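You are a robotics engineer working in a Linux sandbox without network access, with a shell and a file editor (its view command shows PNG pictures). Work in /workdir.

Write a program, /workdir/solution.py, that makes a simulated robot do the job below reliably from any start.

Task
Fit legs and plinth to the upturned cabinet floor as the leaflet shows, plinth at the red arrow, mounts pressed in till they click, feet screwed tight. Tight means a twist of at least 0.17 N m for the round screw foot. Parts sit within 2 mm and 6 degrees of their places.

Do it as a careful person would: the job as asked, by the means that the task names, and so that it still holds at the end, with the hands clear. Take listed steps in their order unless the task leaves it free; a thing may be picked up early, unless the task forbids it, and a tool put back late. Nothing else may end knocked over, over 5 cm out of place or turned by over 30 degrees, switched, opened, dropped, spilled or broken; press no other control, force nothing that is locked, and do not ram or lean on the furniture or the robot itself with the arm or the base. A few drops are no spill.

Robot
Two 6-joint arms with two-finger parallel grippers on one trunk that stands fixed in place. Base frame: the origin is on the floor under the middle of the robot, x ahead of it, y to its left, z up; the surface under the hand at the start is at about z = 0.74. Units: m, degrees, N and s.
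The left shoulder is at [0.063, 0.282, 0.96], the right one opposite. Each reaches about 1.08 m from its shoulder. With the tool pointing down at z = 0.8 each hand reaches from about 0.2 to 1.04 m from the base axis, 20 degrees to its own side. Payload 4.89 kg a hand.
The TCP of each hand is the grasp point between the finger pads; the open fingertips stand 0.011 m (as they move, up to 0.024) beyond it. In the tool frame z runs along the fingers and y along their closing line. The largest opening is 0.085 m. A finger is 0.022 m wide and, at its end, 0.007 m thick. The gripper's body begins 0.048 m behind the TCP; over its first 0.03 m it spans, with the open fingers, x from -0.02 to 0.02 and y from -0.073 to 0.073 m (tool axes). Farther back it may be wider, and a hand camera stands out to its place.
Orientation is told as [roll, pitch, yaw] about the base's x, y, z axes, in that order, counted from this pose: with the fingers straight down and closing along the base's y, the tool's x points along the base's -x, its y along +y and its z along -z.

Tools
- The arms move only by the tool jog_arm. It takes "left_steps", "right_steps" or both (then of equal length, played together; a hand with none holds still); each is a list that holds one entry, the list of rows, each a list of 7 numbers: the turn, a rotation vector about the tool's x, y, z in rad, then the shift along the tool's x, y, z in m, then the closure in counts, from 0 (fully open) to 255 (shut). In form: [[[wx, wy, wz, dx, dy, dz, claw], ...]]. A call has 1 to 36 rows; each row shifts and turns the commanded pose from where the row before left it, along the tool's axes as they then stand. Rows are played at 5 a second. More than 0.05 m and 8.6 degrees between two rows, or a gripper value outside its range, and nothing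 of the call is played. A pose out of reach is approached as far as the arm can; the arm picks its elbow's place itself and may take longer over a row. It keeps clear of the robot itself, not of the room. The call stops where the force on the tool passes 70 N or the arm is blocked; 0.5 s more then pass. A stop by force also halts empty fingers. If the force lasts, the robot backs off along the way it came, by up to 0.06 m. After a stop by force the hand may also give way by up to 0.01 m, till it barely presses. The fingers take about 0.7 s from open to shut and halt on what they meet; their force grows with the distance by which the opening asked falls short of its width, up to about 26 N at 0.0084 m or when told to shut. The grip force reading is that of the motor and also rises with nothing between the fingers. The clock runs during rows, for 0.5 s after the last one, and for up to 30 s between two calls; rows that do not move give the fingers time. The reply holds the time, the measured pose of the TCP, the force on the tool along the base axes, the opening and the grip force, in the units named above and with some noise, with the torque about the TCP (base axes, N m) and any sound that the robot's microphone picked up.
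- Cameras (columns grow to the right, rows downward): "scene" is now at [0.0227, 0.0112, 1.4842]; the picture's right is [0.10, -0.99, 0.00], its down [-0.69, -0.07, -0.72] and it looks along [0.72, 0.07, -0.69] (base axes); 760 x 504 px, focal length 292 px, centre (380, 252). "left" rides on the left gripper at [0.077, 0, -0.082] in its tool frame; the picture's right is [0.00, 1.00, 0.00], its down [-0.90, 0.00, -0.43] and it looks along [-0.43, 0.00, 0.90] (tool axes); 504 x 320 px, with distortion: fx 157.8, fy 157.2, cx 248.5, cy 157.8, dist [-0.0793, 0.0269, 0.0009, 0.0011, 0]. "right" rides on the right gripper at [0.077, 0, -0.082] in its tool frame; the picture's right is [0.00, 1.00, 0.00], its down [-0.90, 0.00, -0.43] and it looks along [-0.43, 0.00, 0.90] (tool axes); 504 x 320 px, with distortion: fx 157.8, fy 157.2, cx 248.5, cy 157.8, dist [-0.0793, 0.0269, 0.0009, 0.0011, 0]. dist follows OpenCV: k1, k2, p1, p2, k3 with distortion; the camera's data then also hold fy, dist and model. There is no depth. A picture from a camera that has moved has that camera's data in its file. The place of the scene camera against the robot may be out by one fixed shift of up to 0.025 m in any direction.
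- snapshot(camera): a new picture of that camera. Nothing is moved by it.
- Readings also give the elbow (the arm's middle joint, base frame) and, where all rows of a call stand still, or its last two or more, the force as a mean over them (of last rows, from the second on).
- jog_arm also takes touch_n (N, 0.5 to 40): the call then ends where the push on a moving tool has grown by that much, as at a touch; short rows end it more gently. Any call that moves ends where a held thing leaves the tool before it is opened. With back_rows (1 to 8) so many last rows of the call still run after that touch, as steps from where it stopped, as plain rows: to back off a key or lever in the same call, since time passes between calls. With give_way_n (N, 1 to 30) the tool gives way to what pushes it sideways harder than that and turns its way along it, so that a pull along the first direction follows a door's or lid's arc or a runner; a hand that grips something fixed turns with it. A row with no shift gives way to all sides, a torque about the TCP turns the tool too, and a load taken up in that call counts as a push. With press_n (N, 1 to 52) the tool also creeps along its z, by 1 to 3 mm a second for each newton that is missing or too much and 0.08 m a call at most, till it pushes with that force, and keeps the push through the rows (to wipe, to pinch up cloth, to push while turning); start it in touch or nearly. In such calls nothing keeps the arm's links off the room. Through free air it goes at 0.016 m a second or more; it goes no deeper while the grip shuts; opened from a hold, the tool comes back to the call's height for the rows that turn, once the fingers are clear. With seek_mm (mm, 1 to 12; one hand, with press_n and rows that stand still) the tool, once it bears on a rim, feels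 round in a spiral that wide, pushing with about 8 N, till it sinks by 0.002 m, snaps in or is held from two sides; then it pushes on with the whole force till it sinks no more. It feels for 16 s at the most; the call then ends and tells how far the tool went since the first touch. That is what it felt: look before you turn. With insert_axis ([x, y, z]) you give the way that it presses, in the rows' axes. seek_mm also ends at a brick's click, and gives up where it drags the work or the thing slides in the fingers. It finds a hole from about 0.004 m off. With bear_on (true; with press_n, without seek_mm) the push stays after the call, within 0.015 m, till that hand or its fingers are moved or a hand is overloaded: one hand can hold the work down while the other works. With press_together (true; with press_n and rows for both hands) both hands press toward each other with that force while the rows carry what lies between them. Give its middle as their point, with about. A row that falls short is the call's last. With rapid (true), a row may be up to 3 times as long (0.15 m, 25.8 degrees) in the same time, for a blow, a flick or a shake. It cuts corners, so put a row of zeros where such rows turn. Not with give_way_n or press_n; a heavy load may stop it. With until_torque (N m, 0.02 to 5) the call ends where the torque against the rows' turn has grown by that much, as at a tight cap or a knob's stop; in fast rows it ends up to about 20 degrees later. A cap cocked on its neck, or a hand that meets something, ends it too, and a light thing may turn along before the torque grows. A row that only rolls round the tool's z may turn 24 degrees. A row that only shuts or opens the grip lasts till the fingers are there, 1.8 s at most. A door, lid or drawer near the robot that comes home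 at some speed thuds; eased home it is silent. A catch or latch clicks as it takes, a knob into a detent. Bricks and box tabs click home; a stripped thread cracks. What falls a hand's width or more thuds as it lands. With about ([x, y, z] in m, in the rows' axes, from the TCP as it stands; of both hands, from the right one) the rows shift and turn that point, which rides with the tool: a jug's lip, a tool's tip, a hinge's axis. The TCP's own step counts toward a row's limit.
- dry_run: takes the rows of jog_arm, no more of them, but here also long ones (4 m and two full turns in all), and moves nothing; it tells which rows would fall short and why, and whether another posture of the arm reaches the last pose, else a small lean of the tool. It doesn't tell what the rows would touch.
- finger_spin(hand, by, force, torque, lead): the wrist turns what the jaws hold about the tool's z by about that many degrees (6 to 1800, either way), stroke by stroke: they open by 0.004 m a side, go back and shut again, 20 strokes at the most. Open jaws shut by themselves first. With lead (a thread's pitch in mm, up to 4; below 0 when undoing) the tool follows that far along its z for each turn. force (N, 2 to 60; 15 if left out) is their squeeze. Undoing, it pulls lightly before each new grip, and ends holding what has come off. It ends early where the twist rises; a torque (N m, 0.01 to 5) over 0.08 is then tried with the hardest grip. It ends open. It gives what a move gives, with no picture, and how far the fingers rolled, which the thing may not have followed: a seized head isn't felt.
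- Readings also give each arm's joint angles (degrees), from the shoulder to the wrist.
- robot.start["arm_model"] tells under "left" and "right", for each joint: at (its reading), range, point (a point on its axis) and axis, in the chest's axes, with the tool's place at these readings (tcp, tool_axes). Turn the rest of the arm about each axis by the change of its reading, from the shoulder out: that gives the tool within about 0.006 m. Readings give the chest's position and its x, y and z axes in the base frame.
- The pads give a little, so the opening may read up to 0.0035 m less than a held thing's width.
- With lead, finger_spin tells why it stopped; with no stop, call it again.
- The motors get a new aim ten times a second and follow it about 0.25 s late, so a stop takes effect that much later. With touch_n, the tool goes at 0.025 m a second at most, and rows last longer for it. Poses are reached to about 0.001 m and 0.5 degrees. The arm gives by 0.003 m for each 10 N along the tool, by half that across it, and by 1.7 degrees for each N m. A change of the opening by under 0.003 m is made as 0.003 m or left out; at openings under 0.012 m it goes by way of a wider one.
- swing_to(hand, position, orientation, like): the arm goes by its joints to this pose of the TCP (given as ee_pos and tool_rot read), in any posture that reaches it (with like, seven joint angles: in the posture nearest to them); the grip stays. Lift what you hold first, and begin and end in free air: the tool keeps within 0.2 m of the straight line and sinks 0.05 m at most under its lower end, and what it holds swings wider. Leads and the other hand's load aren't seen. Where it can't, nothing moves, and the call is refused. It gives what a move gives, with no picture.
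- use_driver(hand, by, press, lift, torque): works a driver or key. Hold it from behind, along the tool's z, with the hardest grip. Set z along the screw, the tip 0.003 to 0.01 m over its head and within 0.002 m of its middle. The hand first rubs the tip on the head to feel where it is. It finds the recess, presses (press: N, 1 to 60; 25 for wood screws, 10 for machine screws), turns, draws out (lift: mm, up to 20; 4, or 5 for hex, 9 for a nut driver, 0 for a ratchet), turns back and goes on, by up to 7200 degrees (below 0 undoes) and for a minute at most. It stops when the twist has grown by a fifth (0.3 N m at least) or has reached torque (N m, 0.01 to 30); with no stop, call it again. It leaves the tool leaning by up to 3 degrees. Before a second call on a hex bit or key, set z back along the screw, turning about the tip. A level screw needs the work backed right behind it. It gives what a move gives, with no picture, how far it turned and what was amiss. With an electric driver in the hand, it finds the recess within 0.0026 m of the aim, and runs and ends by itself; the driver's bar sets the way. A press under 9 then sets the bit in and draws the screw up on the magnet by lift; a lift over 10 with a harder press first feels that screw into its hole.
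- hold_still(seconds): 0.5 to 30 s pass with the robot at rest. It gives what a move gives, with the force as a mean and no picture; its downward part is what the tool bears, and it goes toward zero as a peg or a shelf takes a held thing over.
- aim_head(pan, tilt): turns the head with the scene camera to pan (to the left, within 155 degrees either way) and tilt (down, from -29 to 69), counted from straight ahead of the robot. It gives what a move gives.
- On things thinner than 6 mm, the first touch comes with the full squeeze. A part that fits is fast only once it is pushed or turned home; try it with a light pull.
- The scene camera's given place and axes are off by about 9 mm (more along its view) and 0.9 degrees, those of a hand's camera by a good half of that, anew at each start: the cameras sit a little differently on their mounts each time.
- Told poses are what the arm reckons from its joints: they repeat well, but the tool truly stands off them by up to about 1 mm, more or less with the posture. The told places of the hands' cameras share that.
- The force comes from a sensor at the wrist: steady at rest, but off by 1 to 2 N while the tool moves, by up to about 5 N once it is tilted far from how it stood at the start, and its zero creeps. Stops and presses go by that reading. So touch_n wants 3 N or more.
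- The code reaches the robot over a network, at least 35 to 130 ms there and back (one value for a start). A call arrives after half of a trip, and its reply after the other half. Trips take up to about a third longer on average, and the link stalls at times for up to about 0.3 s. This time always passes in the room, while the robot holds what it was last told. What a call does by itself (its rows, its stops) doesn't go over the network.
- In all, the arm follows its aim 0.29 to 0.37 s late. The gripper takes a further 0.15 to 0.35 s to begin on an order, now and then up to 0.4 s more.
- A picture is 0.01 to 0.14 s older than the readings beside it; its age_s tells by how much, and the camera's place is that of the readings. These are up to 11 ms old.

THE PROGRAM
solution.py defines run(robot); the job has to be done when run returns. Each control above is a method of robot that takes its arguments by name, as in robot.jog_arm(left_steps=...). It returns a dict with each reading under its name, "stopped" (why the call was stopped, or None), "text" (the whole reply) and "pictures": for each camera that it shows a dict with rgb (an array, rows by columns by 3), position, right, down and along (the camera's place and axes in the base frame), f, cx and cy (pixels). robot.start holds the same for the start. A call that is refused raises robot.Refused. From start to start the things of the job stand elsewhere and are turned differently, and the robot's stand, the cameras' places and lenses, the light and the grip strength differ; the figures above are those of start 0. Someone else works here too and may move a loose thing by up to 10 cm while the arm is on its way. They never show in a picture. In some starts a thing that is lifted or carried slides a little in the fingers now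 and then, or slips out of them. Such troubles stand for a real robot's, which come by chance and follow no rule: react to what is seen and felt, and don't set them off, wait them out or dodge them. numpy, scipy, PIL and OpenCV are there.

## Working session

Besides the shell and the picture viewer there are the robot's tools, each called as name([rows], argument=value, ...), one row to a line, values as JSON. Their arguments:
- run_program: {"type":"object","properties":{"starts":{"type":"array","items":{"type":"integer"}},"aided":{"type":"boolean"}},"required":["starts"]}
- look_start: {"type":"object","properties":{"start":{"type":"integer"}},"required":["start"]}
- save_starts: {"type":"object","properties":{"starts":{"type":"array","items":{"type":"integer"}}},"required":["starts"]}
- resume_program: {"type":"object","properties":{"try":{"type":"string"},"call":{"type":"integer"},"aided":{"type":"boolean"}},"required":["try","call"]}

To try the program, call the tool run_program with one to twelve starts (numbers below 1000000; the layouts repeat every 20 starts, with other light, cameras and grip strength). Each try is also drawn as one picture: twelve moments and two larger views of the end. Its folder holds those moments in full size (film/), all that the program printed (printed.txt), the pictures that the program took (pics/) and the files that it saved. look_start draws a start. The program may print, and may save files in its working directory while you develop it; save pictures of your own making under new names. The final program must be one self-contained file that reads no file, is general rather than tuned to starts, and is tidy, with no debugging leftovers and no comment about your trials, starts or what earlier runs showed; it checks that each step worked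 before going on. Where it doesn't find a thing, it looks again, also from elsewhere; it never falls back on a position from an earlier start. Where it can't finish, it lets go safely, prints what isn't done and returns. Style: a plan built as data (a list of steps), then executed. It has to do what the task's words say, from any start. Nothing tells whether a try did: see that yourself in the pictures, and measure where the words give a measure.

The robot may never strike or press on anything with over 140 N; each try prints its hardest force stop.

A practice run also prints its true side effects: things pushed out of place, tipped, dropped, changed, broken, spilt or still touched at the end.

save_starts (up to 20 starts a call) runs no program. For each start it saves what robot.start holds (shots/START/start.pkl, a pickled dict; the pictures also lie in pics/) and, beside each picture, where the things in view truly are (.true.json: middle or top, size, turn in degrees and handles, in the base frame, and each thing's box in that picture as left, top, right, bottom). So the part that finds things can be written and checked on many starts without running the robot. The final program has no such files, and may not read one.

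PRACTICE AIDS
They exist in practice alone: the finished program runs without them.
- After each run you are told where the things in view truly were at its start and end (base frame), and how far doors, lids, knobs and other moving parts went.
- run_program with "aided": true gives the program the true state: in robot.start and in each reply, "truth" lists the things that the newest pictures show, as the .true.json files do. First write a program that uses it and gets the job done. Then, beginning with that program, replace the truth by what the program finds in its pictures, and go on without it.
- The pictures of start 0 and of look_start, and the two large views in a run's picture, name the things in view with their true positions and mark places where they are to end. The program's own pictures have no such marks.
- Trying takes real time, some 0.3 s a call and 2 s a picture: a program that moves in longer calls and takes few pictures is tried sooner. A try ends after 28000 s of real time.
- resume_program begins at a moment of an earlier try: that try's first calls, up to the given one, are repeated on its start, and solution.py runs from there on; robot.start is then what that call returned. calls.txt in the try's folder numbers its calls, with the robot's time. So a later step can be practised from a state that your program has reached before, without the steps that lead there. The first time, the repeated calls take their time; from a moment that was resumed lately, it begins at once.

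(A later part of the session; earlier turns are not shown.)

```bash
cd /workdir; cat dev/m7_job.py
```

```text
# --------------------------------------------------------------------- job

FLOOR_LOOKS = [(0, -25), (-60, -15), (-100, 0), (-20, 10), (55, 0)]
SIDE_LOOKS = [(-0.1, 0.26, 0, 5), (-0.03, 0.26, 35, -25), (0.14, 0.31, 0, -5),
              (0.14, 0.45, -25, -12), (-0.06, 0.44, -35, -25), (-0.1, 0.42, 0, 10)]
HOVER = 0.05
FINE = (3, 2, 2, 1.5, 1)
NUDGES = [(0, 0), (0, 1), (0, -1), (2.3, 0), (-2.3, 0), (0, 2.2), (0, -2.2)]
WEIGHTS = {PLINTH: 3.2, VENT: 1.0}
PASSING_COST = 3.5
THREAD_PITCH = 2 * MM
TWIST = 0.3

# The part that was last let go on its seat, with the tool's pose at that time (in the floor's frame) and the width held.
Placed = collections.namedtuple("Placed", "arm part seat tool width")


class Job:
    """The skills that the plan is made of."""

    def __init__(self, robot, plan):
        self.robot, self.plan = robot, plan
        self.arms = [Arm(robot, side) for side in ("left", "right")]
        self.bench = self.placed = None
        self.doubts, self.mistakes = [], []
        self.rng, self.setbacks = np.random.default_rng(0), 0

    # ---- finding things

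    def sight_floor(self):
        """The floor's rough pose, from the head camera."""
        for pan in (None, 0, 25, -25):
            if pan is not None:
                for arm in self.arms:
                    arm.line(lifted(arm.aim, max(1.05 - arm.aim[2, 3], 0)), touch_n=9)
                    arm.line(shift(0.45, 0.5 * arm.sign, 1.05) @ DOWN)
                self.robot.aim_head(pan=pan, tilt=45)
            score, floor = find_floor(View(self.robot.snapshot(camera="scene")["pictures"]["scene"]))
            if score > 0.75:
                return floor
        raise Trouble("the cabinet floor is not to be seen")

    def floor_views(self, arm, spin=0):
        self.bench.engage(arm)
        return [view for yaw, pitch in FLOOR_LOOKS
                for view in self.bench.look_at(arm, self.bench.floor.pose[:3, 3], yaw + spin, pitch, 0.24)]

    def side_views(self, arm, spin=0):
        return [view for x, y, yaw, pitch in SIDE_LOOKS
                for view in self.bench.look_at(arm, self.bench.floor.pose[:3, 3] + (x, y * arm.sign, 0), yaw + spin, pitch, 0.29)]

    def take_stock(self):
        """Finds the floor, calibrates the hand cameras on its holes, and finds the trays, the leaflet and the parts."""
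        bench = self.bench = Bench(self.arms, self.sight_floor())
        views = {}
        for arm in self.arms:
            shots = self.floor_views(arm, 15 * self.setbacks)
            arm.offset, floor, count = calibrate(shots, bench.floor.pose)
            if count < 16:
                raise Trouble("the floor's holes are not to be seen")
            if not views or apart(floor, bench.floor.pose)[0] > 8 * MM:
                bench.move_floor(placed(floor, np.r_[floor[:2, 3], FLOOR_Z]))
            arm.white, arm.bias = white_of(shots, floor), arm.bias + (floor - bench.floor.pose)[:3, 3]
            views[arm] = [View(v.picture, arm.offset, arm.white, v.hands, shift(*-arm.bias)) for v in shots] + self.side_views(arm)
        x, y = bench.floor.pose[:2, 3]
        bench.boards = [find_board(LEAFLET, sum(views.values(), []), shift(x + 0.22, y, TABLE_Z), 0.12)]
        for arm in self.arms:
            trays = [find_board(t, views[arm], shift(x, y + 0.31 * arm.sign, TABLE_Z + 9 * MM), 0.09) for t in TRAYS]
            bench.boards.append(max(trays, key=lambda t: t.score))
        self.update([(views[arm], (x + 0.02, y + 0.32 * arm.sign), (0.35, 0.34)) for arm in self.arms])

    def held(self):
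        return [Part(arm.part.shape, arm.pose @ arm.grip) for arm in self.arms if arm.part]

    def missing(self):
        """The shapes of the parts that the plan needs and that are not accounted for."""
        have = [p.shape for p in (*self.bench.loose, *self.bench.fitted, *self.held())]
        return [step.shape for step in self.plan for _ in step.seats[have.count(step.shape):]]

    def update(self, regions):
        """Brings the loose parts up to date in regions given as (views, centre, reach)."""
        bench = self.bench
        for (views, centre, reach), part in itertools.product(regions, list(bench.loose)):
            near = best_views(views, part.middle, 4)
            if part in bench.loose and len(near) > 1 and (np.abs(part.middle[:2] - centre) < reach).all():
                if best_fit(part.shape, [part.pose], near, bench.things(part)).score < 0.7 * min(part.score, 0.45):
                    bench.loose.remove(part)
        doubtful = [p for p in bench.loose if p.merit < SURE or p.tries.total() > 2]
        bench.loose = [p for p in bench.loose if p not in doubtful]
        for thorough in (True,) if len(self.missing()) < 6 else (False, True):
            wanted, known = self.missing(), bench.things()
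            candidates = [p for region in regions for p in likely_parts(wanted, *region, known, thorough)]
            for part, mistake in itertools.product(candidates, self.mistakes):
                if part.shape is mistake.shape and norm(part.middle - mistake.middle) < 0.025:
                    part.score *= 0.8
            bench.loose += sift(doubtful + candidates, wanted, known)

    def search(self, point):
        """Looks over the surroundings of a point for parts that have moved."""
        arm = self.arms[0] if point[1] > 0 else self.arms[1]
        self.bench.engage(arm)
        arm.fingers(OPEN)
        views = [view for yaw, pitch in ((-60, -20), (0, -28), (0, 5), (60, -20))
                 for view in self.bench.look_at(arm, np.r_[point[:2], FLOOR_Z], yaw, pitch, 0.27)]
        self.update([(views, point[:2], (0.2, 0.2))])

    def survey(self):
        """Looks over the whole bench again, from new sides."""
        regions, spin = [], self.rng.uniform(-30, 30)
        for arm in self.arms:
            arm.fingers(OPEN)
            regions.append((self.floor_views(arm, spin) + self.side_views(arm, spin),
                            self.bench.floor.pose[:2, 3] + (0.02, 0.32 * arm.sign), (0.38, 0.36)))
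        self.update(regions)

    def follow_floor(self, views, rough):
        """Brings the floor's pose up to date from views that show it near a rough pose; returns whether they do."""
        others = self.bench.fitted + self.held()
        seen = refine(FLOOR, rough, views, others, (5, 4, 3, 2, 1.5, 1), (4, 4, 0.1, 0.05, 0.05, 1.5))
        if match(FLOOR, seen, views, others) < 0.36:
            return False
        self.bench.move_floor(shift(*seen[:2, 3], FLOOR_Z) @ turn("z", heading(seen)))
        return True

    def close_views(self, arm, part, yaws):
        """Up to two views of a part from close by."""
        self.bench.engage(arm)
        views = []
        for yaw in yaws:
            if len(views) < 2:
                views += self.bench.look_at(arm, part.middle, yaw, -18, 0.16 + 0.7 * part.shape.radius)
        return views

    def inspect(self, arm, part):
        """Measures a loose part from close by; returns the views."""
        bench, shape = self.bench, part.shape
        views = self.close_views(arm, part, np.add((-45, 45, 0, 90, -90), self.rng.uniform(-25, 25) * bool(self.setbacks)))
        if views:
            others = bench.things(part)
            poses = twins(shape, part.pose) + ([] if shape in LONG else guesses(shape, part.middle, views, others))
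            seen = second_thought(best_fit(shape, poses, views, others), views, others)
            seen = levelled(seen, views, others) if shape is FOOT else seen
            if seen.score > 0.6 * min(part.score, 0.5):
                part.pose, part.score = seen.pose, seen.score
                return views
        bench.loose.remove(part)
        self.mistakes.append(part)
        raise Trouble(f"the {shape.name} is not where it seemed to be")

    def gauge(self, arm):
        """Measures how the part sits in the fingers, with the other hand's camera and the hand's own."""
        bench, watcher, shape, error = self.bench, self.bench.other(arm), arm.part.shape, np.zeros(3)
        bench.engage(arm)
        for shows, post in itertools.islice(lookouts(bench, arm, watcher), self.setbacks, self.setbacks + 6):
            shows = min(shows, shows[::-1], key=lambda poses: apart(arm.aim, poses[0])[1])
            if bench.route(arm, shows[0]):
                bench.travel(arm, shows[0])
                if bench.route(watcher, post):
                    break
        else:
            raise Trouble(f"there is no room to look at the {shape.name} in the fingers")
        watcher.fingers(OPEN)
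        bench.travel(watcher, post)
        views = [arm.look(arm), watcher.look(arm, error)]
        for quarter in (shows[1:7], shows[7:]):
            arm.play(quarter, rapid=True)
            views.append(watcher.look(arm, error))
        bench.park(watcher)
        slack = (6, 1, 6, 0.1, 12, 8) if shape in LONG else (6, 2, 6, 4, 12, 8)
        seen = best_fit(shape, [arm.grip, *slips(shape, arm.grip, views[1::2])], views, (), slack)
        if seen.score < 0.15:
            raise Trouble(f"the {shape.name} cannot be made out in the fingers")
        arm.grip = seen.pose

    # ---- taking hold

    def seat_pose(self, seat):
        return self.bench.floor.pose @ shift(*np.multiply(seat, MM))

    def places(self, arm, part, step, seat):
        """The options for bringing a part to its seat: by the grasp that the arm has on it, or else by every grasp."""
        grasps = GRASPS[step.shape]
        tools, widths = (inv(arm.grip)[None], np.array([arm.gap])) if arm.part is part else (grasps.tools, grasps.widths)
        return place_options(self.bench, arm, part, self.seat_pose(seat), step.entry * MM + HOVER, tools, widths)

    def choose(self, step, seats):
        """Pairs the loose parts with the open seats; returns the easiest pair and the arm that fetches its part.

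        A part that lies on the floor goes first, as it may be in the way of the others.
        """
        bench, own = self.bench, GRASPS[step.shape].costs
        parts = [p for p in bench.loose if p.shape is step.shape]
        parts = [p for p in parts if bench.floor.distance(p.middle) < p.shape.radius][:1 if self.setbacks < 4 else 0] or parts
        picks = [[pick_options(bench, arm, part).costs + own for arm in self.arms] for part in parts]
        places = [[self.places(arm, parts[0], step, seat).costs for arm in self.arms] for seat in seats]
        costs = np.array([[[min((pick[k] + place[k]).min(), pick[k].min() + min((place[1 - k] + own).min(), 30) + PASSING_COST, 99.0)
                            for k in (0, 1)] for place in places] for pick in picks])
        costs += self.jitter(costs.shape)
        costs += [[[0.5 * abs(p.middle[1] - arm.aim[1, 3] / 2 - 0.15 * arm.sign) + 20 * max(-p.middle[1] * arm.sign - 0.15, 0)
                    + 2 * p.tries[arm] for arm in self.arms]] for p in parts]
        i, j = min(zip(*linear_sum_assignment(costs.min(2))), key=lambda pair: costs[pair].min())
        return parts[i], seats[j], self.arms[costs[i, j].argmin()]

    def best_grasp(self, arm, part, step, seat):
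        """Which grasp to take a loose part by, the tool's pose for it and the opening."""
        grasps, other = GRASPS[part.shape], self.bench.other(arm)
        picks = pick_options(self.bench, arm, part)
        costs = picks.costs + grasps.costs + self.jitter(len(grasps.costs))
        if np.isinf(costs).all():
            raise Trouble(f"the {part.shape.name} cannot be got at")
        direct, onward = costs + self.places(arm, part, step, seat).costs, self.places(other, part, step, seat).costs
        best = direct.argmin() if np.isfinite(direct).any() else costs.argmin()
        if direct.min() > costs.min() + (onward + grasps.costs).min() + PASSING_COST:
            found = passing(self.bench, part.shape, arm, list(zip(grasps.tools, grasps.widths)), costs, other, onward)
            best = found[0] if found else best
        return best, picks.tools[best], picks.gaps[best]

    def take(self, arm, tool, width):
        """From the standoff, goes in to the tool pose and shuts the fingers on that width, or else backs out."""
        opening = arm.gap
        arm.trim(backed(tool, STANDOFF))
        if arm.push(tool[:3, 2] * STANDOFF, 7) < 3 * MM:
            arm.fingers(0)
            if abs(arm.gap - width) < 4.5 * MM:
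                return
            arm.fingers(opening)
        arm.line(backed(tool, STANDOFF))
        raise Trouble("the fingers did not get round the part")

    def fetch(self, step, seats):
        """Picks up a part for one of the seats; returns the arm that holds it and that seat."""
        bench, shape = self.bench, step.shape
        if not any(p.shape is shape for p in bench.loose):
            self.survey()
            if not any(p.shape is shape for p in bench.loose):
                raise Trouble(f"no {shape.name} is to be found")
        part, seat, arm = self.choose(step, seats)
        part.tries[arm] += 1
        self.doubts = [part.middle]
        arm.fingers(OPEN)
        views = self.inspect(arm, part)
        grasp, tool, gap = self.best_grasp(arm, part, step, seat)
        bench.travel(arm, backed(tool, STANDOFF))
        view, others, unladen = arm.look(), bench.things(part), arm.force[2]
        seen = refine(shape, part.pose, [*views, view], others, FINE, (3, 3, 3, 1, 1, 4))
        if match(shape, seen, [view], others) < 0.4 * min(part.score, 0.5):
            raise Trouble(f"the {shape.name} is no longer where it was")
        tool, part.pose = seen @ inv(part.pose) @ tool, seen
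        arm.fingers(gap)
        self.take(arm, tool, GRASPS[shape].widths[grasp])
        bench.loose.remove(part)
        held = inv(GRASPS[shape].tools[grasp])
        arm.part, arm.grip = part, min(shape.alike(held), key=lambda grip: apart(arm.pose @ grip, seen)[1])
        arm.push(UP * 0.04, 15)
        arm.settle()
        if unladen - arm.force[2] > WEIGHTS.get(shape, 0.4) + 1.8:
            arm.line(tool, 5 * MM, touch_n=15)
            bench.loose.append(part)
            self.let_go(arm, gap)
            raise Trouble(f"the {shape.name} is caught in something")
        self.doubts = []
        return arm, seat

    def hand_over(self, giver, take_costs):
        """Passes the part to the other hand; returns whether there was a way to."""
        bench, part = self.bench, giver.part
        taker, grasps = bench.other(giver), GRASPS[part.shape]
        if not (found := passing(bench, part.shape, giver, [(inv(giver.grip), giver.gap)], [0], taker, take_costs)):
            return False
        grasp, width = grasps.tools[found[1]], grasps.widths[found[1]]
        bench.travel(giver, found[2] @ inv(giver.grip))
        taker.fingers(width + SPARE)
        bench.travel(taker, backed(giver.pose @ giver.grip @ grasp, STANDOFF))
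        giver.settle()
        self.take(taker, giver.pose @ giver.grip @ grasp, width)
        taker.part, taker.grip = part, inv(grasp)
        self.let_go(giver)
        return True

    def let_go(self, arm, gap=None):
< truncated lines 282-294 >
...).argmax()]
        bench.engage(arm)
        bench.travel(arm, lifted(tool, 0.08))
        arm.push(-UP * 0.13, 5, 3 * MM)
        self.doubts.append(arm.pose[:3, 3])
        arm.fingers(arm.gap + 2 * SPARE)
        arm.line(lifted(tool, 0.08))

    # ---- fitting

    def carry(self, arm, step, seat):
        """Brings the part above its seat, through the other hand if need be; returns the arm and the part's goal."""
        for passes in range(3):
            if step.gauge or passes or self.setbacks:
                self.gauge(arm)
            direct, other = self.places(arm, arm.part, step, seat), self.bench.other(arm)
            if direct.costs[0] > PASSING_COST:
                onward = self.places(other, arm.part, step, seat).costs
                if direct.costs[0] > (onward + GRASPS[step.shape].costs).min() + PASSING_COST and self.hand_over(arm, onward):
                    arm = other
                    continue
            if np.isinf(direct.costs[0]):
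                break
            self.bench.travel(arm, lifted(direct.tools[0], step.entry * MM + HOVER))
            return arm, direct.tools[0] @ arm.grip
        self.put_down(arm)
        raise Trouble(f"the {step.shape.name} has to be taken another way")

    def sight_seat(self, arm, step, goal):
        """The part's goal, corrected by where the hand's camera sees the floor and the thing that takes the part."""
        bench, view, before = self.bench, arm.look(), self.bench.floor.pose
        if not self.follow_floor([view], before) and not self.setbacks:
            raise Trouble("the floor is no longer where it was")
        goal = bench.floor.pose @ inv(before) @ goal
        host = min((p for p in bench.things() if p.shape is step.host), key=lambda p: norm(p.middle - goal[:3, 3]))
        others = bench.things(host) + self.held()
        seen = refine(host.shape, host.pose, [view], others, FINE, SLACK[host.shape])
        move = seen @ inv(host.pose) if match(host.shape, seen, [view], others) > 0.25 else np.eye(4)
        entry = apply(move, goal[:3, 3] + UP * step.entry * MM / 2)
        return goal, placed(turn("z", heading(move)) @ goal, np.r_[entry[:2], goal[2, 3]])

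    def insert(self, arm, step, target):
        """Pushes the part down onto its seat; where it bears on the rim, it feels for the way in or tries beside it."""
        def depth():
            return step.entry * MM - (arm.pose @ arm.grip - target)[2, 3]

        def lower(force):
            arm.push(-UP * (way - depth() + (4 + 0.7 * force) * MM), force, 1.4 * MM)

        def home(margin):
            return arm.heard.count("snap") > clicks if step.click else way - margin < depth() < way + 4.5 * MM

        way, clicks = (step.entry - step.thread) * MM, arm.heard.count("snap")
        if step.wide:
            arm.line(shift(*target[:3, 1] * -step.wide * MM) @ arm.aim)
        for nudge in NUDGES[:1 if step.feel else None]:
            arm.trim(lifted(target, (step.entry + 5) * MM) @ shift(*np.multiply(nudge, MM)) @ inv(arm.grip))
            lower(8 if step.feel else 4)
            for rim in (4 * MM, way / 2):
                if step.feel and depth() < rim and not home(0):
                    arm.play([arm.aim] * 2, press_n=9, seek_mm=5, insert_axis=list(map(float, -UP @ arm.aim[:3, :3])))
                if (0 if step.feel else 4 * MM) < depth() < way + 4.5 * MM and not home(2 * MM):
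                    lower(step.force)
            if home(8 * MM if step.exact else way / 2):
                return
            entered = depth() > way / 2
            arm.push(UP * (depth() + 15 * MM), 14)
            if entered:
                break
        self.doubts.append(target[:3, 3])
        raise Trouble(f"the {step.shape.name} does not go in")

    def place(self, step, seats):
        """Brings a part onto one of the seats and lets go of it."""
        arm = next((a for a in self.arms if a.part), None)
        if arm:
            seat = min(seats, key=lambda s: self.places(arm, arm.part, step, s).costs[0])
        else:
            arm, seat = self.fetch(step, seats)
        arm, goal = self.carry(arm, step, seat)
        goal, target = self.sight_seat(arm, step, goal)
        self.insert(arm, step, target)
        self.bench.fitted.append(Part(step.shape, lifted(goal, step.thread * MM)))
        self.placed = Placed(arm, self.bench.fitted[-1], seat, inv(self.bench.floor.pose) @ arm.pose, arm.gap)
        self.let_go(arm)

    def confirm(self, step, arm, part, seat):
        """Checks that a part sits on its seat or on the thread above it; one that does not counts as loose again."""
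        bench, home = self.bench, placed(part.pose, self.seat_pose(seat)[:3, 3])
        poses = [lifted(home, height * MM) for height in range(0, step.thread + 1, 4)]
        for again in (False, True):
            views = self.close_views(arm, part, (-45, 45, 0, 90, -90)) if again else [arm.look()]
            seen = best_fit(part.shape, poses, views, bench.things(part), (2, 2, 3, 2, 2, 3))
            nearest = lifted(home, np.clip((seen.pose - home)[2, 3], 0, step.thread * MM))
            distance, degrees = apart(seen.pose, nearest)
            if seen.score > (0.2 if again else 0.3) and distance < 3.5 * MM and degrees < 5:
                part.pose = nearest if apart(part.pose, nearest)[0] > 3 * MM else part.pose
                return
        bench.fitted.remove(part)
        bench.loose.append(Part(part.shape, seen.pose, 0.35))
        self.placed = None
        raise Trouble(f"the {part.shape.name} does not sit right")

    def true_up(self):
        """Measures the plinth against the floor, and shifts it onto its seat by the part that was fitted last."""
        bench, arm = self.bench, self.placed.arm
        plinth = next(p for p in bench.fitted if p.shape is PLINTH)
        for attempt in range(4):
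            arm.fingers(OPEN)
            views = self.floor_views(arm)
            if not (views and self.follow_floor(views, bench.floor.pose)):
                raise Trouble("the floor is no longer where it was")
            seen = best_fit(PLINTH, [plinth.pose], views, bench.things(plinth), (3, 3, 0.2, 1.5, 0.1, 1))
            error = max(apart(seen.pose, plinth.pose)[0], norm(seen.middle - plinth.middle))
            if error < 0.9 * MM or attempt == 3:
                break
            tool = bench.floor.pose @ self.placed.tool
            goal = plinth.pose @ inv(seen.pose) @ tool
            arm.fingers(self.placed.width + SPARE)
            bench.travel(arm, backed(tool, STANDOFF))
            self.take(arm, tool, self.placed.width)
            arm.line(goal, MM)
            self.placed = self.placed._replace(tool=inv(bench.floor.pose) @ goal)
            self.let_go(arm)
        if error > 2 * MM:
            print(f"the plinth stays {error / MM:.1f} mm off its place")

    def stroke(self, arm, at, span, free):
        """Turns the gripped foot by span degrees, slowly after the first free ones, or till it bears the full twist.

        at gives the tool's pose for an angle. Returns how far it turned.
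        """
        turned = 0.0
        while turned < span:
            pace, end = (arm.turning_pace(), min(span, free)) if turned < free else (3, span)
            angles = np.linspace(turned, end, int((end - turned) / pace) + 2)[1:]
            stopped = arm.play([lifted(at(a), -min(a / 20, 1) * MM) for a in angles], until_torque=0.16, rapid=pace > 8)
            turned = (heading(at(0) @ inv(arm.pose)) + 10) % 360 - 10 if stopped else end
            if stopped and "torque" not in stopped:
                raise Trouble(f"the foot is blocked: {stopped}")
            give = -UP * MM
            for _ in range(14 if stopped else 0):
                arm.settle()
                if arm.twist(self.placed.part.middle) > TWIST:
                    return turned
                turned, give = turned + 1.5, give + (arm.force - np.clip(arm.force, -3, 3)) * 0.1 * MM
                arm.play([shift(*give) @ at(turned)])
        return turned

    def screw(self, step, foot, seat):
        """Screws a foot down its thread, stroke by stroke, till it is tight."""
        def height():
            return (foot.pose - self.seat_pose(seat))[2, 3]

        def at(degrees, sinking=1):
            sunk = min(THREAD_PITCH * degrees / 360 * sinking, height())
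            return lifted(foot.pose, -sunk) @ turn("z", -degrees) @ grasp

        bench, grasps, home = self.bench, GRASPS[FOOT], lifted(foot.pose, -height())
        options = [place_options(bench, arm, foot, home, step.thread * MM, grasps.tools, grasps.widths) for arm in self.arms]
        costs = np.array([o.costs + grasps.costs + norm(arm.pose[:3, 3] - foot.middle) for arm, o in zip(self.arms, options)])
        k, best = np.unravel_index((costs + self.jitter(costs.shape)).argmin(), costs.shape)
        if np.isinf(costs[k, best]):
            raise Trouble("the foot cannot be got at")
        arm, grasp, gap = self.arms[k], inv(home) @ options[k].tools[best], options[k].gaps[best]
        ring = np.array(FOOT.alike(home)) @ grasp
        span = strokes(arm, ring, bench.effort(arm, ring, gap, step.thread * MM, foot))[0]
        bench.engage(arm)
        arm.fingers(gap)
        bench.travel(arm, backed(at(0), STANDOFF))
        self.follow_floor([arm.look()], bench.floor.pose)
        self.take(arm, at(0), grasps.widths[best])
        try:
            while abs(arm.gap - grasps.widths[best]) < 4.5 * MM and height() > -5 * MM:
                turned = self.stroke(arm, at, span, 360 * height() / THREAD_PITCH - 110)
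                foot.pose, held = lifted(foot.pose, -THREAD_PITCH * turned / 360), arm.twist(foot.middle)
                arm.fingers(gap)
                if turned < span or held - arm.twist(foot.middle) > 0.75 * TWIST:
                    arm.settle()
                    if held - arm.twist(foot.middle) > 0.75 * TWIST and height() < 2.5 * MM:
                        foot.pose = lifted(foot.pose, -height())
                        return
                    break
                self.listen()
                arm.play([at(a, 0) for a in np.linspace(turned, 0, int(turned / arm.turning_pace()) + 2)[1:]], rapid=True)
                arm.fingers(0)
            raise Trouble("the foot does not come tight")
        finally:
            self.let_go(arm, gap)

    def sprung(self):
        """Whether a mount was heard to spring out, and not to click in again."""
        return any("pop" in arm.heard.split("snap")[-1] for arm in self.arms)

    def listen(self):
        if self.sprung():
            raise Trouble("a mount has sprung out")

    def fit(self, step, seats):
        """Fits one part of a step; returns the seat that it filled."""
        if not self.placed:
            self.place(step, seats)
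        arm, part, seat = self.placed[:3]
        if not step.click:
            self.confirm(step, arm, part, seat)
        if step.exact:
            self.true_up()
        if step.thread:
            self.screw(step, part, seat)
        self.listen()
        self.placed = None
        return seat

    # ---- setbacks

    def jitter(self, shape):
        """Random costs that grow with the setbacks, so that another way gets its turn."""
        return self.rng.uniform(0, 0.4 * self.setbacks, shape)

    def press_mounts(self):
        """Presses down on what stands on each site, the latest first, till the mount that sprang out clicks in again."""
        bench, arms = self.bench, [arm for arm in self.arms if not arm.part]
        sites = sorted((p for p in bench.fitted if p.shape is MOUNT), key=lambda p: norm(p.middle - bench.fitted[-1].middle))
        for mount in sites:
            top = max((p for p in bench.fitted if norm((p.pose - mount.pose)[:2, 3]) < 5 * MM), key=lambda p: p.bounds[1][2])
            gap, spot = 0.026 if top is mount else 0.01, shift(*mount.pose[:2, 3], top.bounds[1][2] + 0.02)
            tools = np.array([spot @ turn("z", yaw) @ turn("y", -lean) @ DOWN @ shift(z=-fingertip(gap))
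                              for yaw in (-30, 0, 30) for lean in range(0, 45, 5)])
            costs = np.array([bench.effort(arm, lifted(tools, -0.025), gap, 0.025, top) if top is not mount else
                              bench.effort(arm, tools, gap) for arm in arms])
            k, best = np.unravel_index(costs.argmin(), costs.shape)
            if np.isfinite(costs[k, best]):
                arm, clicks = arms[k], arms[k].heard.count("snap")
                bench.engage(arm)
                arm.fingers(gap)
                bench.travel(arm, tools[best])
                arm.push(-UP * 0.05, self.plan[0].force, 1.4 * MM)
                arm.line(tools[best])
                if arm.heard.count("snap") > clicks:
                    break
        for arm in self.arms:
            arm.heard = ""

    def recover(self):
        """Gets the hands clear after a setback, looks for what has moved or was dropped, and presses a sprung mount in."""
        bench = self.bench
        for arm in self.arms:
            arm.settle()
            if arm.lost_at is not None:
                self.doubts, arm.lost_at = [*self.doubts, arm.lost_at], None
            if arm.pose[2, 3] < SAFE_Z + 0.03:
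                arm.push(UP * 0.03, 15)
        holder = next((arm for arm in self.arms if arm.part), None)
        arm = bench.other(holder) if holder else min(self.arms, key=lambda a: norm(a.pose[:3, 3] - bench.floor.middle))
        arm.fingers(OPEN)
        views = self.floor_views(arm, self.rng.uniform(-20, 20))
        if views and not self.follow_floor(views, bench.floor.pose):
            self.follow_floor(views, find_board(FLOOR, views, bench.floor.pose, 0.12).pose)
        if holder and self.setbacks % 3 == 0:
            self.put_down(holder)
        if self.doubts and not self.held():
            before = list(bench.loose)
            while self.doubts:
                point = self.doubts.pop()
                self.doubts = [p for p in self.doubts if norm((p - point)[:2]) > 0.08]
                self.search(point)
            if self.missing() or self.setbacks % 4 == 0 or any(p.merit < SURE and p not in before for p in bench.loose):
                self.survey()
        if self.sprung():
            self.press_mounts()

    def persist(self, action, *arguments):
        """Carries an action out, recovering from setbacks a number of times."""
        for self.setbacks in range(14):
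            try:
                if self.setbacks and self.bench:
                    self.recover()
                return action(*arguments)
            except (Trouble, self.robot.Refused) as trouble:
                print(f"setback: {trouble}")
        raise Trouble("too many setbacks")

    def stand_back(self):
        """Lays down whatever is still held and takes the hands clear."""
        for arm in self.arms:
            if arm.part:
                self.put_down(arm)
        for arm in self.arms:
            self.bench.park(arm)
```

```bash
cd /workdir; sed -n 278,298p dev/m7_job.py; cat dev/m8_plan.py dev/m6_grasps.py dev/m5_bench.py
```

```text
        self.let_go(giver)
        return True

    def let_go(self, arm, gap=None):
        arm.fingers(gap or arm.gap + SPARE)
        arm.push(-arm.aim[:3, 2] * STANDOFF, 12)

    def put_down(self, arm):
        """Lays what the arm holds on a free spot of the bench."""
        bench, (x, y) = self.bench, self.bench.floor.pose[:2, 3]
        tools = np.array([shift(x + dx, y + dy * arm.sign, 1) @ turn("z", yaw) @ DOWN for dx, dy, yaw in
                          itertools.product(np.linspace(-0.08, 0.12, 6), np.linspace(0, 0.48, 13), (-90, -45, 0, 45, 90))])
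        middles, radii = arm.balls(arm.inverse(tools)[0], arm.gap, True)
        tools[:, 2, 3] -= (middles[..., 2] - radii).min(1) - FLOOR_Z - 0.025
        q, reached = arm.inverse(tools)
        room = np.where(reached & arm.inverse(lifted(tools, 0.08))[1], bench.clearance(*arm.balls(q, arm.gap, True), bench.things()), -1)
        tool = tools[(room - 0.01 * np.abs(np.abs(tools[:, 1, 3] - y) - 0.3)).argmax()]
        bench.engage(arm)
        bench.travel(arm, lifted(tool, 0.08))
        arm.push(-UP * 0.13, 5, 3 * MM)
        self.doubts.append(arm.pose[:3, 3])

# -------------------------------------------------------------------- plan

# A step fits parts of one shape to seats (mm, in the floor's frame). The part meets its host entry mm above the
# seat and is pushed down with force N. It may have pegs to feel for their holes with, have to click, have to be
# screwed down the last thread mm, have to pass the catches wide mm farther out, or have play to be taken out (exact).
# All but the plinth fit so closely that they are gauged in the fingers first.
Step = collections.namedtuple("Step", "shape seats host entry force gauge feel click thread wide exact", defaults=(True, 0, 0, 0, 0, 0))

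PLAN = [
    Step(MOUNT, [(x, y, 1.2) for x, y in SITES], FLOOR, entry=11, force=38, feel=True, click=True),
    Step(LEG, [(x, y, 27.3) for x, y in SITES], MOUNT, entry=19, force=12, feel=True),
    Step(CATCH, [(x, y, 49.6) for x, y in SITES[:2]], LEG, entry=39, force=8),
    Step(FOOT, [(x, y, 89.3) for x, y in SITES], LEG, entry=23, force=10, feel=True, thread=12),
    Step(PLINTH, [(0, -126, 0)], FLOOR, entry=22, force=12, gauge=False, wide=3.5, exact=True),
    Step(VENT, [(0, -126, 54)], PLINTH, entry=53, force=12, exact=True),
]

# How far (mm and degrees) a host may stand off its place.
SLACK = {FLOOR: (2, 2, 0.1, 0.05, 0.05, 0.5), MOUNT: (1.5, 1.5, 0.2, 0.2, 0.2, 1.5), LEG: (1.5, 1.5, 0.2, 1, 1, 2),
         PLINTH: (2, 2, 0.2, 0.5, 0.5, 0.5)}


def run(robot):
    job, todo = Job(robot, PLAN), [(step, list(step.seats)) for step in PLAN]
    try:
        job.persist(job.take_stock)
        for step, seats in todo:
            while seats:
                seats.remove(job.persist(job.fit, step, seats))
                print(f"{step.shape.name} fitted")
    except Trouble as trouble:
        print(f"stopped: {trouble}; not fitted:", ", ".join(f"{len(seats)} x {step.shape.name}" for step, seats in todo if seats))
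    if job.bench:
        try:
            job.persist(job.stand_back)
        except Trouble:
            print("the hands could not be taken clear")

# ------------------------------------------------------------------ grasps

SPARE = 0.011
PITCHES = [*range(-180, 180, 15), -22, -7, 7, 22]
X, Y, Z = np.eye(3)


class Grasps:
    """The ways to hold a shape: tool poses in its frame, with the width held and a cost for a poor hold.

    A pinch gives the middle between the pads, their closing line, the width, how far the fingertips may reach
    past the middle (all in mm) and a cost; the hand may come from any side about the closing line.
    """

    def __init__(self, shape, pinches):
        rows = []
        for middle, closing, width, depths, cost in pinches:
            along = Y if abs(closing[2]) > 0.5 else -Z
            frame = np.eye(4)
            frame[:3] = np.column_stack([np.cross(closing, along), closing, along, np.multiply(middle, MM)])
            for pitch, depth in itertools.product(PITCHES, depths):
                tool = frame @ turn("y", pitch) @ shift(z=depth * MM - fingertip(width * MM))
                shut, wide = hand_balls(width * MM + 2 * MM), hand_balls(width * MM + SPARE)
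                balls = np.vstack([shut, wide, wide - (0, 0, 0.015, 0), wide - (0, 0, 0.03, 0)])
                if (shape.distance(apply(tool, balls[:, :3])) - balls[:, 3]).min() > 0.9 * MM:
                    rows.append((tool, width * MM, cost + 0.06 * (max(depths) - depth)))
        self.tools, self.widths, self.costs = map(np.array, zip(*rows))


GRASPS = {shape: Grasps(shape, pinches) for shape, pinches in {
    MOUNT: [*[((0, 0, z), turn("z", yaw)[:3, 0], 42.8, (5, 9), cost + abs(yaw) / 300)
              for z, cost in ((15, 0), (19, 0.4)) for yaw in (-60, -30, 0, 30, 60)],
            ((0, 0, 2), X, 55.6, (9,), 0.8), ((0, 0, 2), Y, 45.8, (9,), 0.8)],
    LEG: [((0, 0, 48), X, 27.8, (6, 11, 16, 22), 0), ((0, 0, 36), X, 27.8, (6, 10), 0.3),
          ((0, 0, 11), X, 33.4, (7, 12), 0.5), ((0, 0, -12), X, 24, (6, 10), 0.8)],
    CATCH: [*[((0, 0, 8), s * X, 38.6, (1, 5), 0) for s in (1, -1)],
            *[((0, -10, 8), s * Y, 58.7, (1, 5), 0.6) for s in (1, -1)]],
    FOOT: [((0, 0, 6), X, 50.8, (3, 7, 12), 0), ((0, 0, -15), X, 17.2, (6, 10), 0.5)],
    PLINTH: [*[((x, 0, 42), s * Y, 16, (8, 14), abs(x) / 12) for x in (-18, 0, 18) for s in (1, -1)],
             *[((x, 0, 27), s * Z, 54, (4, 6), 0.5) for x in (-30, 30) for s in (1, -1)]],
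    VENT: [*[((x, 0, 30), Y, 21.8, (6, 11, 16), abs(x) / 50) for x in (-30, 0, 30)],
           *[((x, 0, 19), s * Z, 50, (4, 8), 0.5) for x in (-42, -20, 0, 20, 42) for s in (1, -1)]],
}.items()}

Options = collections.namedtuple("Options", "costs tools gaps")


def best_of(costs, tools, gaps):
    """For each grasp (last axis of costs), the cheapest of its variants."""
    best = costs.argmin(0), np.arange(costs.shape[1])
    return Options(costs[best], tools[best], np.broadcast_to(gaps, costs.shape)[best])


def pick_options(bench, arm, part):
    """For each grasp, the best way to take the part by it; the hand leans sideways only where it has to."""
    grasps, found = GRASPS[part.shape], []
    level = np.array(part.shape.alike(part.pose)[::2 if part.shape is FOOT else 1])[:, None] @ grasps.tools
    for lean in (0, 5, -5, 10, -10, 16, -16):
        tools = level @ shift(z=0.015) @ turn("x", lean) @ shift(z=-0.015)
        gaps = np.broadcast_to(np.minimum(grasps.widths + SPARE + abs(lean) * 0.6 * MM, OPEN), tools.shape[:2])
        costs = bench.effort(arm, tools.reshape(-1, 4, 4), gaps.ravel(), 0.04, part).reshape(gaps.shape)
        found.append((costs + abs(lean) / 5 + np.abs(tools[..., 0, 0] + 1) * 0.03, tools, gaps))
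        if lean <= 0 and min(f[0].min() for f in found) < 2.5:
            break
    return best_of(*map(np.concatenate, zip(*found)))


def strokes(arm, tools, costs):
    """For tool poses in steps of 10 degrees round a foot (first axis): how far the hand can screw on from each."""
    q = arm.inverse(tools.reshape(-1, 4, 4))[0].reshape(*costs.shape, 6)
    free = np.isfinite(costs) & np.roll(np.isfinite(costs), 1, 0) & (np.abs(q - np.roll(q, 1, 0)).max(-1) < 0.5)
    return 10 * np.array([np.roll(free[::-1], k + 1, 0).argmin(0) for k in range(len(free))])


def place_options(bench, arm, part, seat, rise, grasps, widths):
    """For each grasp, the best way to bring a part down on its seat by it; a foot wants room for long strokes."""
    tools = np.array(part.shape.alike(seat))[:, None] @ grasps
    gaps = np.broadcast_to(np.minimum(widths + SPARE, OPEN), tools.shape[:2])
    costs = bench.effort(arm, tools.reshape(-1, 4, 4), gaps.ravel(), rise, part).reshape(gaps.shape)
    if part.shape is FOOT:
        lengths = strokes(arm, tools, costs)
        costs = np.where(lengths >= 40, costs + 150 / (lengths + 1), np.inf)
    return best_of(costs + np.abs(tools[..., 0, 0] + 1) * 0.03, tools, gaps)


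def hands_room(first, second):
    """The gap between two hands, each given as (tool pose, width held), as either opens and draws back."""
    def hand(tool, width, moving):
        wide = hand_balls(round(min(width + SPARE, OPEN), 3))
        balls = np.vstack([wide - (0, 0, back, 0) for back in (0, 0.015, 0.035)]) if moving else hand_balls(round(width, 3))
        return Balls(apply(tool, balls[:, :3]), balls[:, 3])

    pairs = ((hand(*first, True), hand(*second, False)), (hand(*second, True), hand(*first, False)))
    return min((still.distance(moving.middles) - moving.radii).min() for moving, still in pairs)


def meeting(bench, shape, giver, given, taker, taken):
    """A pose in which one hand can take a part from the other, or None; the holds are (tool pose, width)."""
    a, b = given[0][:3, 2], taken[0][:3, 2]
    across = unit(a - b)
    down = unit(np.cross(np.cross(across, a + b + 0.01 * given[0][:3, 0]), across))
    level = np.eye(4)
    level[:3, :3] = np.cross(across, down) * giver.sign, -across * giver.sign, -down
    turns = [turn("z", yaw) @ turn("x", roll) @ turn("y", spin) @ level
             for yaw, roll, spin in itertools.product((-25, 0, 25), (-20, 0, 20), range(-180, 180, 20))]
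    x, y = bench.floor.pose[:2, 3]
    spots = [shift(x + dx, y / 2, SAFE_Z + dz) for dx, dz in itertools.product((-0.07, 0), (0.03, 0.07, 0.12))]
    poses = (np.array(spots)[:, None] @ turns).reshape(-1, 4, 4)
    costs = 12 * poses[:, 2, 3]
    for arm, (tool, _) in ((giver, given), (taker, taken)):
        costs += (poses @ tool)[:, 2, 2] + sum(np.where(arm.inverse(backed(poses @ tool, back))[1], 0, np.inf)
                                               for back in (-0.01, STANDOFF + 0.01))
    for k in np.argsort(costs)[:min(np.isfinite(costs).sum(), 25)]:
        bodies = [arm.balls(arm.inverse(np.array([backed(poses[k] @ tool, back) for back in (0, STANDOFF)]))[0], width)
                  for arm, (tool, width) in ((giver, given), (taker, taken))]
        wrists = [Balls(middles[0, -11:], radii[-11:]) for middles, radii in bodies]
        checks = (*bodies[0], wrists[1:]), (*bodies[1], wrists[:1]), (apply(poses[k], shape.corners)[None], 0, wrists)
        if all(bench.clearance(middles, radii, bench.things() + near).min() > 0.02 for middles, radii, near in checks):
            return poses[k]
    return None


def passing(bench, shape, giver, holds, hold_costs, taker, take_costs):
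    """The cheapest way to pass a part on: (which of the giver's holds, the taker's grasp, the part's pose) or None."""
    grasps = GRASPS[shape]
    costs = np.add.outer(hold_costs, take_costs + grasps.costs)
    for k in np.argsort(costs, axis=None)[:min(np.isfinite(costs).sum(), 2500)]:
        i, j = np.unravel_index(k, costs.shape)
        taken = grasps.tools[j], grasps.widths[j]
        if angle(holds[i][0][:3, 2], taken[0][:3, 2]) > 55 and hands_room(holds[i], taken) > 3.5 * MM:
            pose = meeting(bench, shape, giver, holds[i], taker, taken)
            if pose is not None:
                return i, j, pose
    return None



def lookouts(bench, holder, watcher):
    """Yields the poses of half a turn in which the holder shows its part, with a pose from which the watcher sees it.

    The two hands lean toward each other, so that the part stands against the white floor.
    """
    depth, distance = apply(holder.grip, holder.part.shape.middle)[2], 0.14 + holder.part.shape.radius
    sight = turn("y", -np.degrees(np.arctan2(SIGHT[0], SIGHT[2]))) @ shift(*-CAMERA)
    sites = itertools.product((0.14, 0.17, 0.2, 0.24, 0.28, 0.33), (0, 0.05, 0.1, 0.15), (50, 60, 40), (0, 20, -20), (0, 180))
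    for height, near, lean, yaw, side in sorted(sites, key=lambda s: s[0] + s[1] / 2 + (abs(s[2] - 50) + abs(s[3]) / 2) / 600):
        site = (shift(*bench.floor.pose[:3, 3]) @ shift(-near, 0, height) @ turn("z", yaw + 90 * holder.sign)
                @ shift(-min(height / np.tan(np.radians(lean)), 0.13)) @ turn("y", lean) @ DOWN)
        shows = np.array([site @ turn("z", side + roll) @ shift(z=-depth) for roll in range(-90, 91, 15)])
        q, reached = holder.inverse(shows)
        if not reached.all() or np.abs(np.diff(q, axis=0)).max() > 0.5:
            continue
        middles, radii = holder.balls(q, holder.gap, True)
        if (middles[..., 2] - radii).min() < SAFE_Z + 5 * MM or bench.clearance(middles, radii, bench.things()).min() < 0.02:
            continue
        swept = Balls(middles.reshape(-1, 3), np.tile(radii, len(q)))
        posts = np.array([site @ shift(distance) @ turn("y", -90) @ turn("z", spin) @ sight for spin in range(0, 360, 45)])
        q, reached = watcher.inverse(posts)
        room = bench.clearance(*watcher.balls(q, watcher.gap), [*bench.things(), swept])
        if (fine := reached & (room > 0.025)).any():
            yield list(shows), posts[fine][posts[fine, 0, 0].argmin()]

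# ------------------------------------------------------------------- bench

SAFE_Z = TABLE_Z + 0.115
STANDOFF = 0.055
SIGHT = np.array([-0.14, 0, 0.99])
DETOURS = [(0, 0), (0.03, 0.006), (0.06, 0.015), (0.1, 0.03), (0.14, 0.05), (0.12, 0.15), (0.24, 0.2)]


class Bench:
    """What is known to stand on the bench, and the ways that the arms can take among it."""

    def __init__(self, arms, floor):
        self.arms, self.floor = arms, Part(FLOOR, floor)
        self.boards = [Part(LEAFLET, shift(floor[0, 3] + 0.17, floor[1, 3], TABLE_Z))]
        self.loose, self.fitted = [], []

    def things(self, but=None):
        return [p for p in (self.floor, *self.boards, *self.loose, *self.fitted) if p is not but]

    def other(self, arm):
        return next(a for a in self.arms if a is not arm)

    def move_floor(self, pose):
        move = pose @ inv(self.floor.pose)
        for part in (self.floor, *self.fitted):
            part.pose = move @ part.pose

    def clearance(self, middles, radii, obstacles):
        """For each row of balls, its least gap to the table and the obstacles; 0.03 stands for plenty."""
        radii = np.broadcast_to(radii, middles.shape[:2])
        gaps = np.minimum(middles[..., 2] - TABLE_Z, 0.72 - abs(middles[..., 1] - self.floor.pose[1, 3])) - radii
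        for obstacle in obstacles:
            low, high = obstacle.bounds
            near = np.maximum(low - middles, middles - high).max(2) - radii < 0.03
            if near.any():
                gaps[near] = np.minimum(gaps[near], obstacle.distance(middles[near]) - radii[near])
        return np.minimum(gaps.min(1), 0.03)

    def effort(self, arm, tools, gaps, rise=0.0, but=None):
        """What it costs to work at each of these tool poses, coming in along the fingers or down from rise above.

        Leaning and scant room cost; a pose that cannot be had costs infinity.
        """
        lean = np.degrees(np.arccos(np.clip(-tools[:, 2, 2], -1, 1)))
        gaps, room = np.broadcast_to(gaps, len(tools)), np.where(lean < 66, 0.03, -1)
        stations = [tools, backed(tools, STANDOFF / 3), backed(tools, STANDOFF)]
        stations += [lifted(tools, rise / 2), lifted(tools, rise)] if rise else []
        for station in stations:
            live = np.flatnonzero(room > -MM)
            if len(live):
                q, reached = arm.inverse(station[live])
                room[live[~reached]], live = -1, live[reached]
            if len(live):
                room[live] = np.minimum(room[live], self.clearance(*arm.balls(q[reached], gaps[live]), self.things(but)))
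        return np.where(room > -MM, (lean / 30) ** 2 + (np.maximum(4 - room / MM, 0) / 2.2) ** 2, np.inf)

    def route(self, arm, goal):
        """Tool poses, a row apart, that lead to the goal clear of everything, and the arm's lowest point at each.

        Where it can, the way crosses the bench above SAFE_Z.
        """
        def via(tool, up, inward):
            return shift(*(UP * up + unit((arm.points[0] - tool[:3, 3]) * (1, 1, 0)) * inward)) @ tool

        obstacles, stride, fallback = [*self.things(), self.other(arm).body()], 0.03 if arm.part else 0.045, None
        for first, second in sorted(itertools.product(DETOURS, DETOURS), key=lambda d: np.sum(d)):
            corners, reached = arm.inverse(np.array([arm.aim, via(arm.aim, *first), via(goal, *second), goal]))
            if not (reached[3] and (reached[1] or not any(first)) and reached[2]):
                continue
            fine = np.vstack([np.linspace(a, b, 60) for a, b in zip(corners, corners[1:])])
            tools = arm.forward(fine)[0]
            steps = np.array([apart(a, b) for a, b in zip(tools, tools[1:])])
            rows = np.r_[0, np.cumsum((steps / (stride, 7.5)).max(1) + 1e-9)]
            marks = np.linspace(0, rows[-1], 3 * int(rows[-1] + 1) + 1)
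            q = np.column_stack([np.interp(marks, rows, angles) for angles in fine.T])
            tools, (middles, radii) = arm.forward(q)[0], arm.balls(q, arm.gap, True)
            room, low = self.clearance(middles, radii, obstacles), (middles[..., 2] - radii).min(1)
            away = np.array([tools[:, :3, 3] - tools[k, :3, 3] for k in (0, -1)])
            needed = np.minimum((room[[0, -1], None] - 2 * MM + 0.05 * norm(away, axis=2)).min(0), 0.016)
            if (room >= needed).all():
                way = list(tools[3::3]), low[3::3]
                if (low[norm(away[..., :2], axis=2).min(0) > 0.03] > SAFE_Z).all():
                    return way
                fallback = way if fallback is None or (low < SAFE_Z).sum() < 3 * (fallback[1] < SAFE_Z).sum() else fallback
        return fallback

    def travel(self, arm, goal, tolerance=3 * MM):
        """Takes the tool to a pose; the last of the way down among the parts is felt out."""
        found = self.route(arm, goal)
        if not found:
            raise Trouble("no free way for the arm")
        poses, low = found
        high = max((k + 1 for k, z in enumerate(low) if z > SAFE_Z - 0.02), default=0)
        for leg, options in ((poses[:high], {}), (poses[high:], {"touch_n": 9})):
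            if leg:
                if stopped := arm.play(leg, **options):
                    raise Trouble(f"the arm did not get through: {stopped}")
                arm.trim(leg[-1], tolerance)

    def park(self, arm):
        """Takes an arm out of the way; one that holds a part stays over the bench."""
        x, y = self.floor.pose[:2, 3]
        home = (shift(min(x, 0.8), y + 0.4 * arm.sign, 0.97) if arm.part else shift(0.45, y + 0.48 * arm.sign, 1.05)) @ DOWN
        if apart(arm.aim, home)[0] > 0.02:
            self.travel(arm, home)

    def engage(self, arm):
        """Makes room for an arm."""
        self.park(self.other(arm))

    def look_at(self, arm, point, yaw, pitch, distance):
        """A list with the view of a point from about that side, empty if the hand cannot get there."""
        for lean, more in itertools.product(range(0, 45, 5), (0, 0.04)):
            tool = turn("y", -lean) @ turn("z", yaw * arm.sign) @ turn("y", pitch) @ DOWN
            tool = placed(tool, point - tool[:3, :3] @ (CAMERA + SIGHT * (distance + more)))
            q, reached = arm.inverse(np.array([tool, shift(0.01) @ tool]))
            if (reached.all() and tool[2, 3] > SAFE_Z + 0.015
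                    and self.clearance(*arm.balls(q[:1], arm.gap), self.things())[0] > 0.02 and self.route(arm, tool)):
                self.travel(arm, tool, 10 * MM)
                return [arm.look()]
        return []
```

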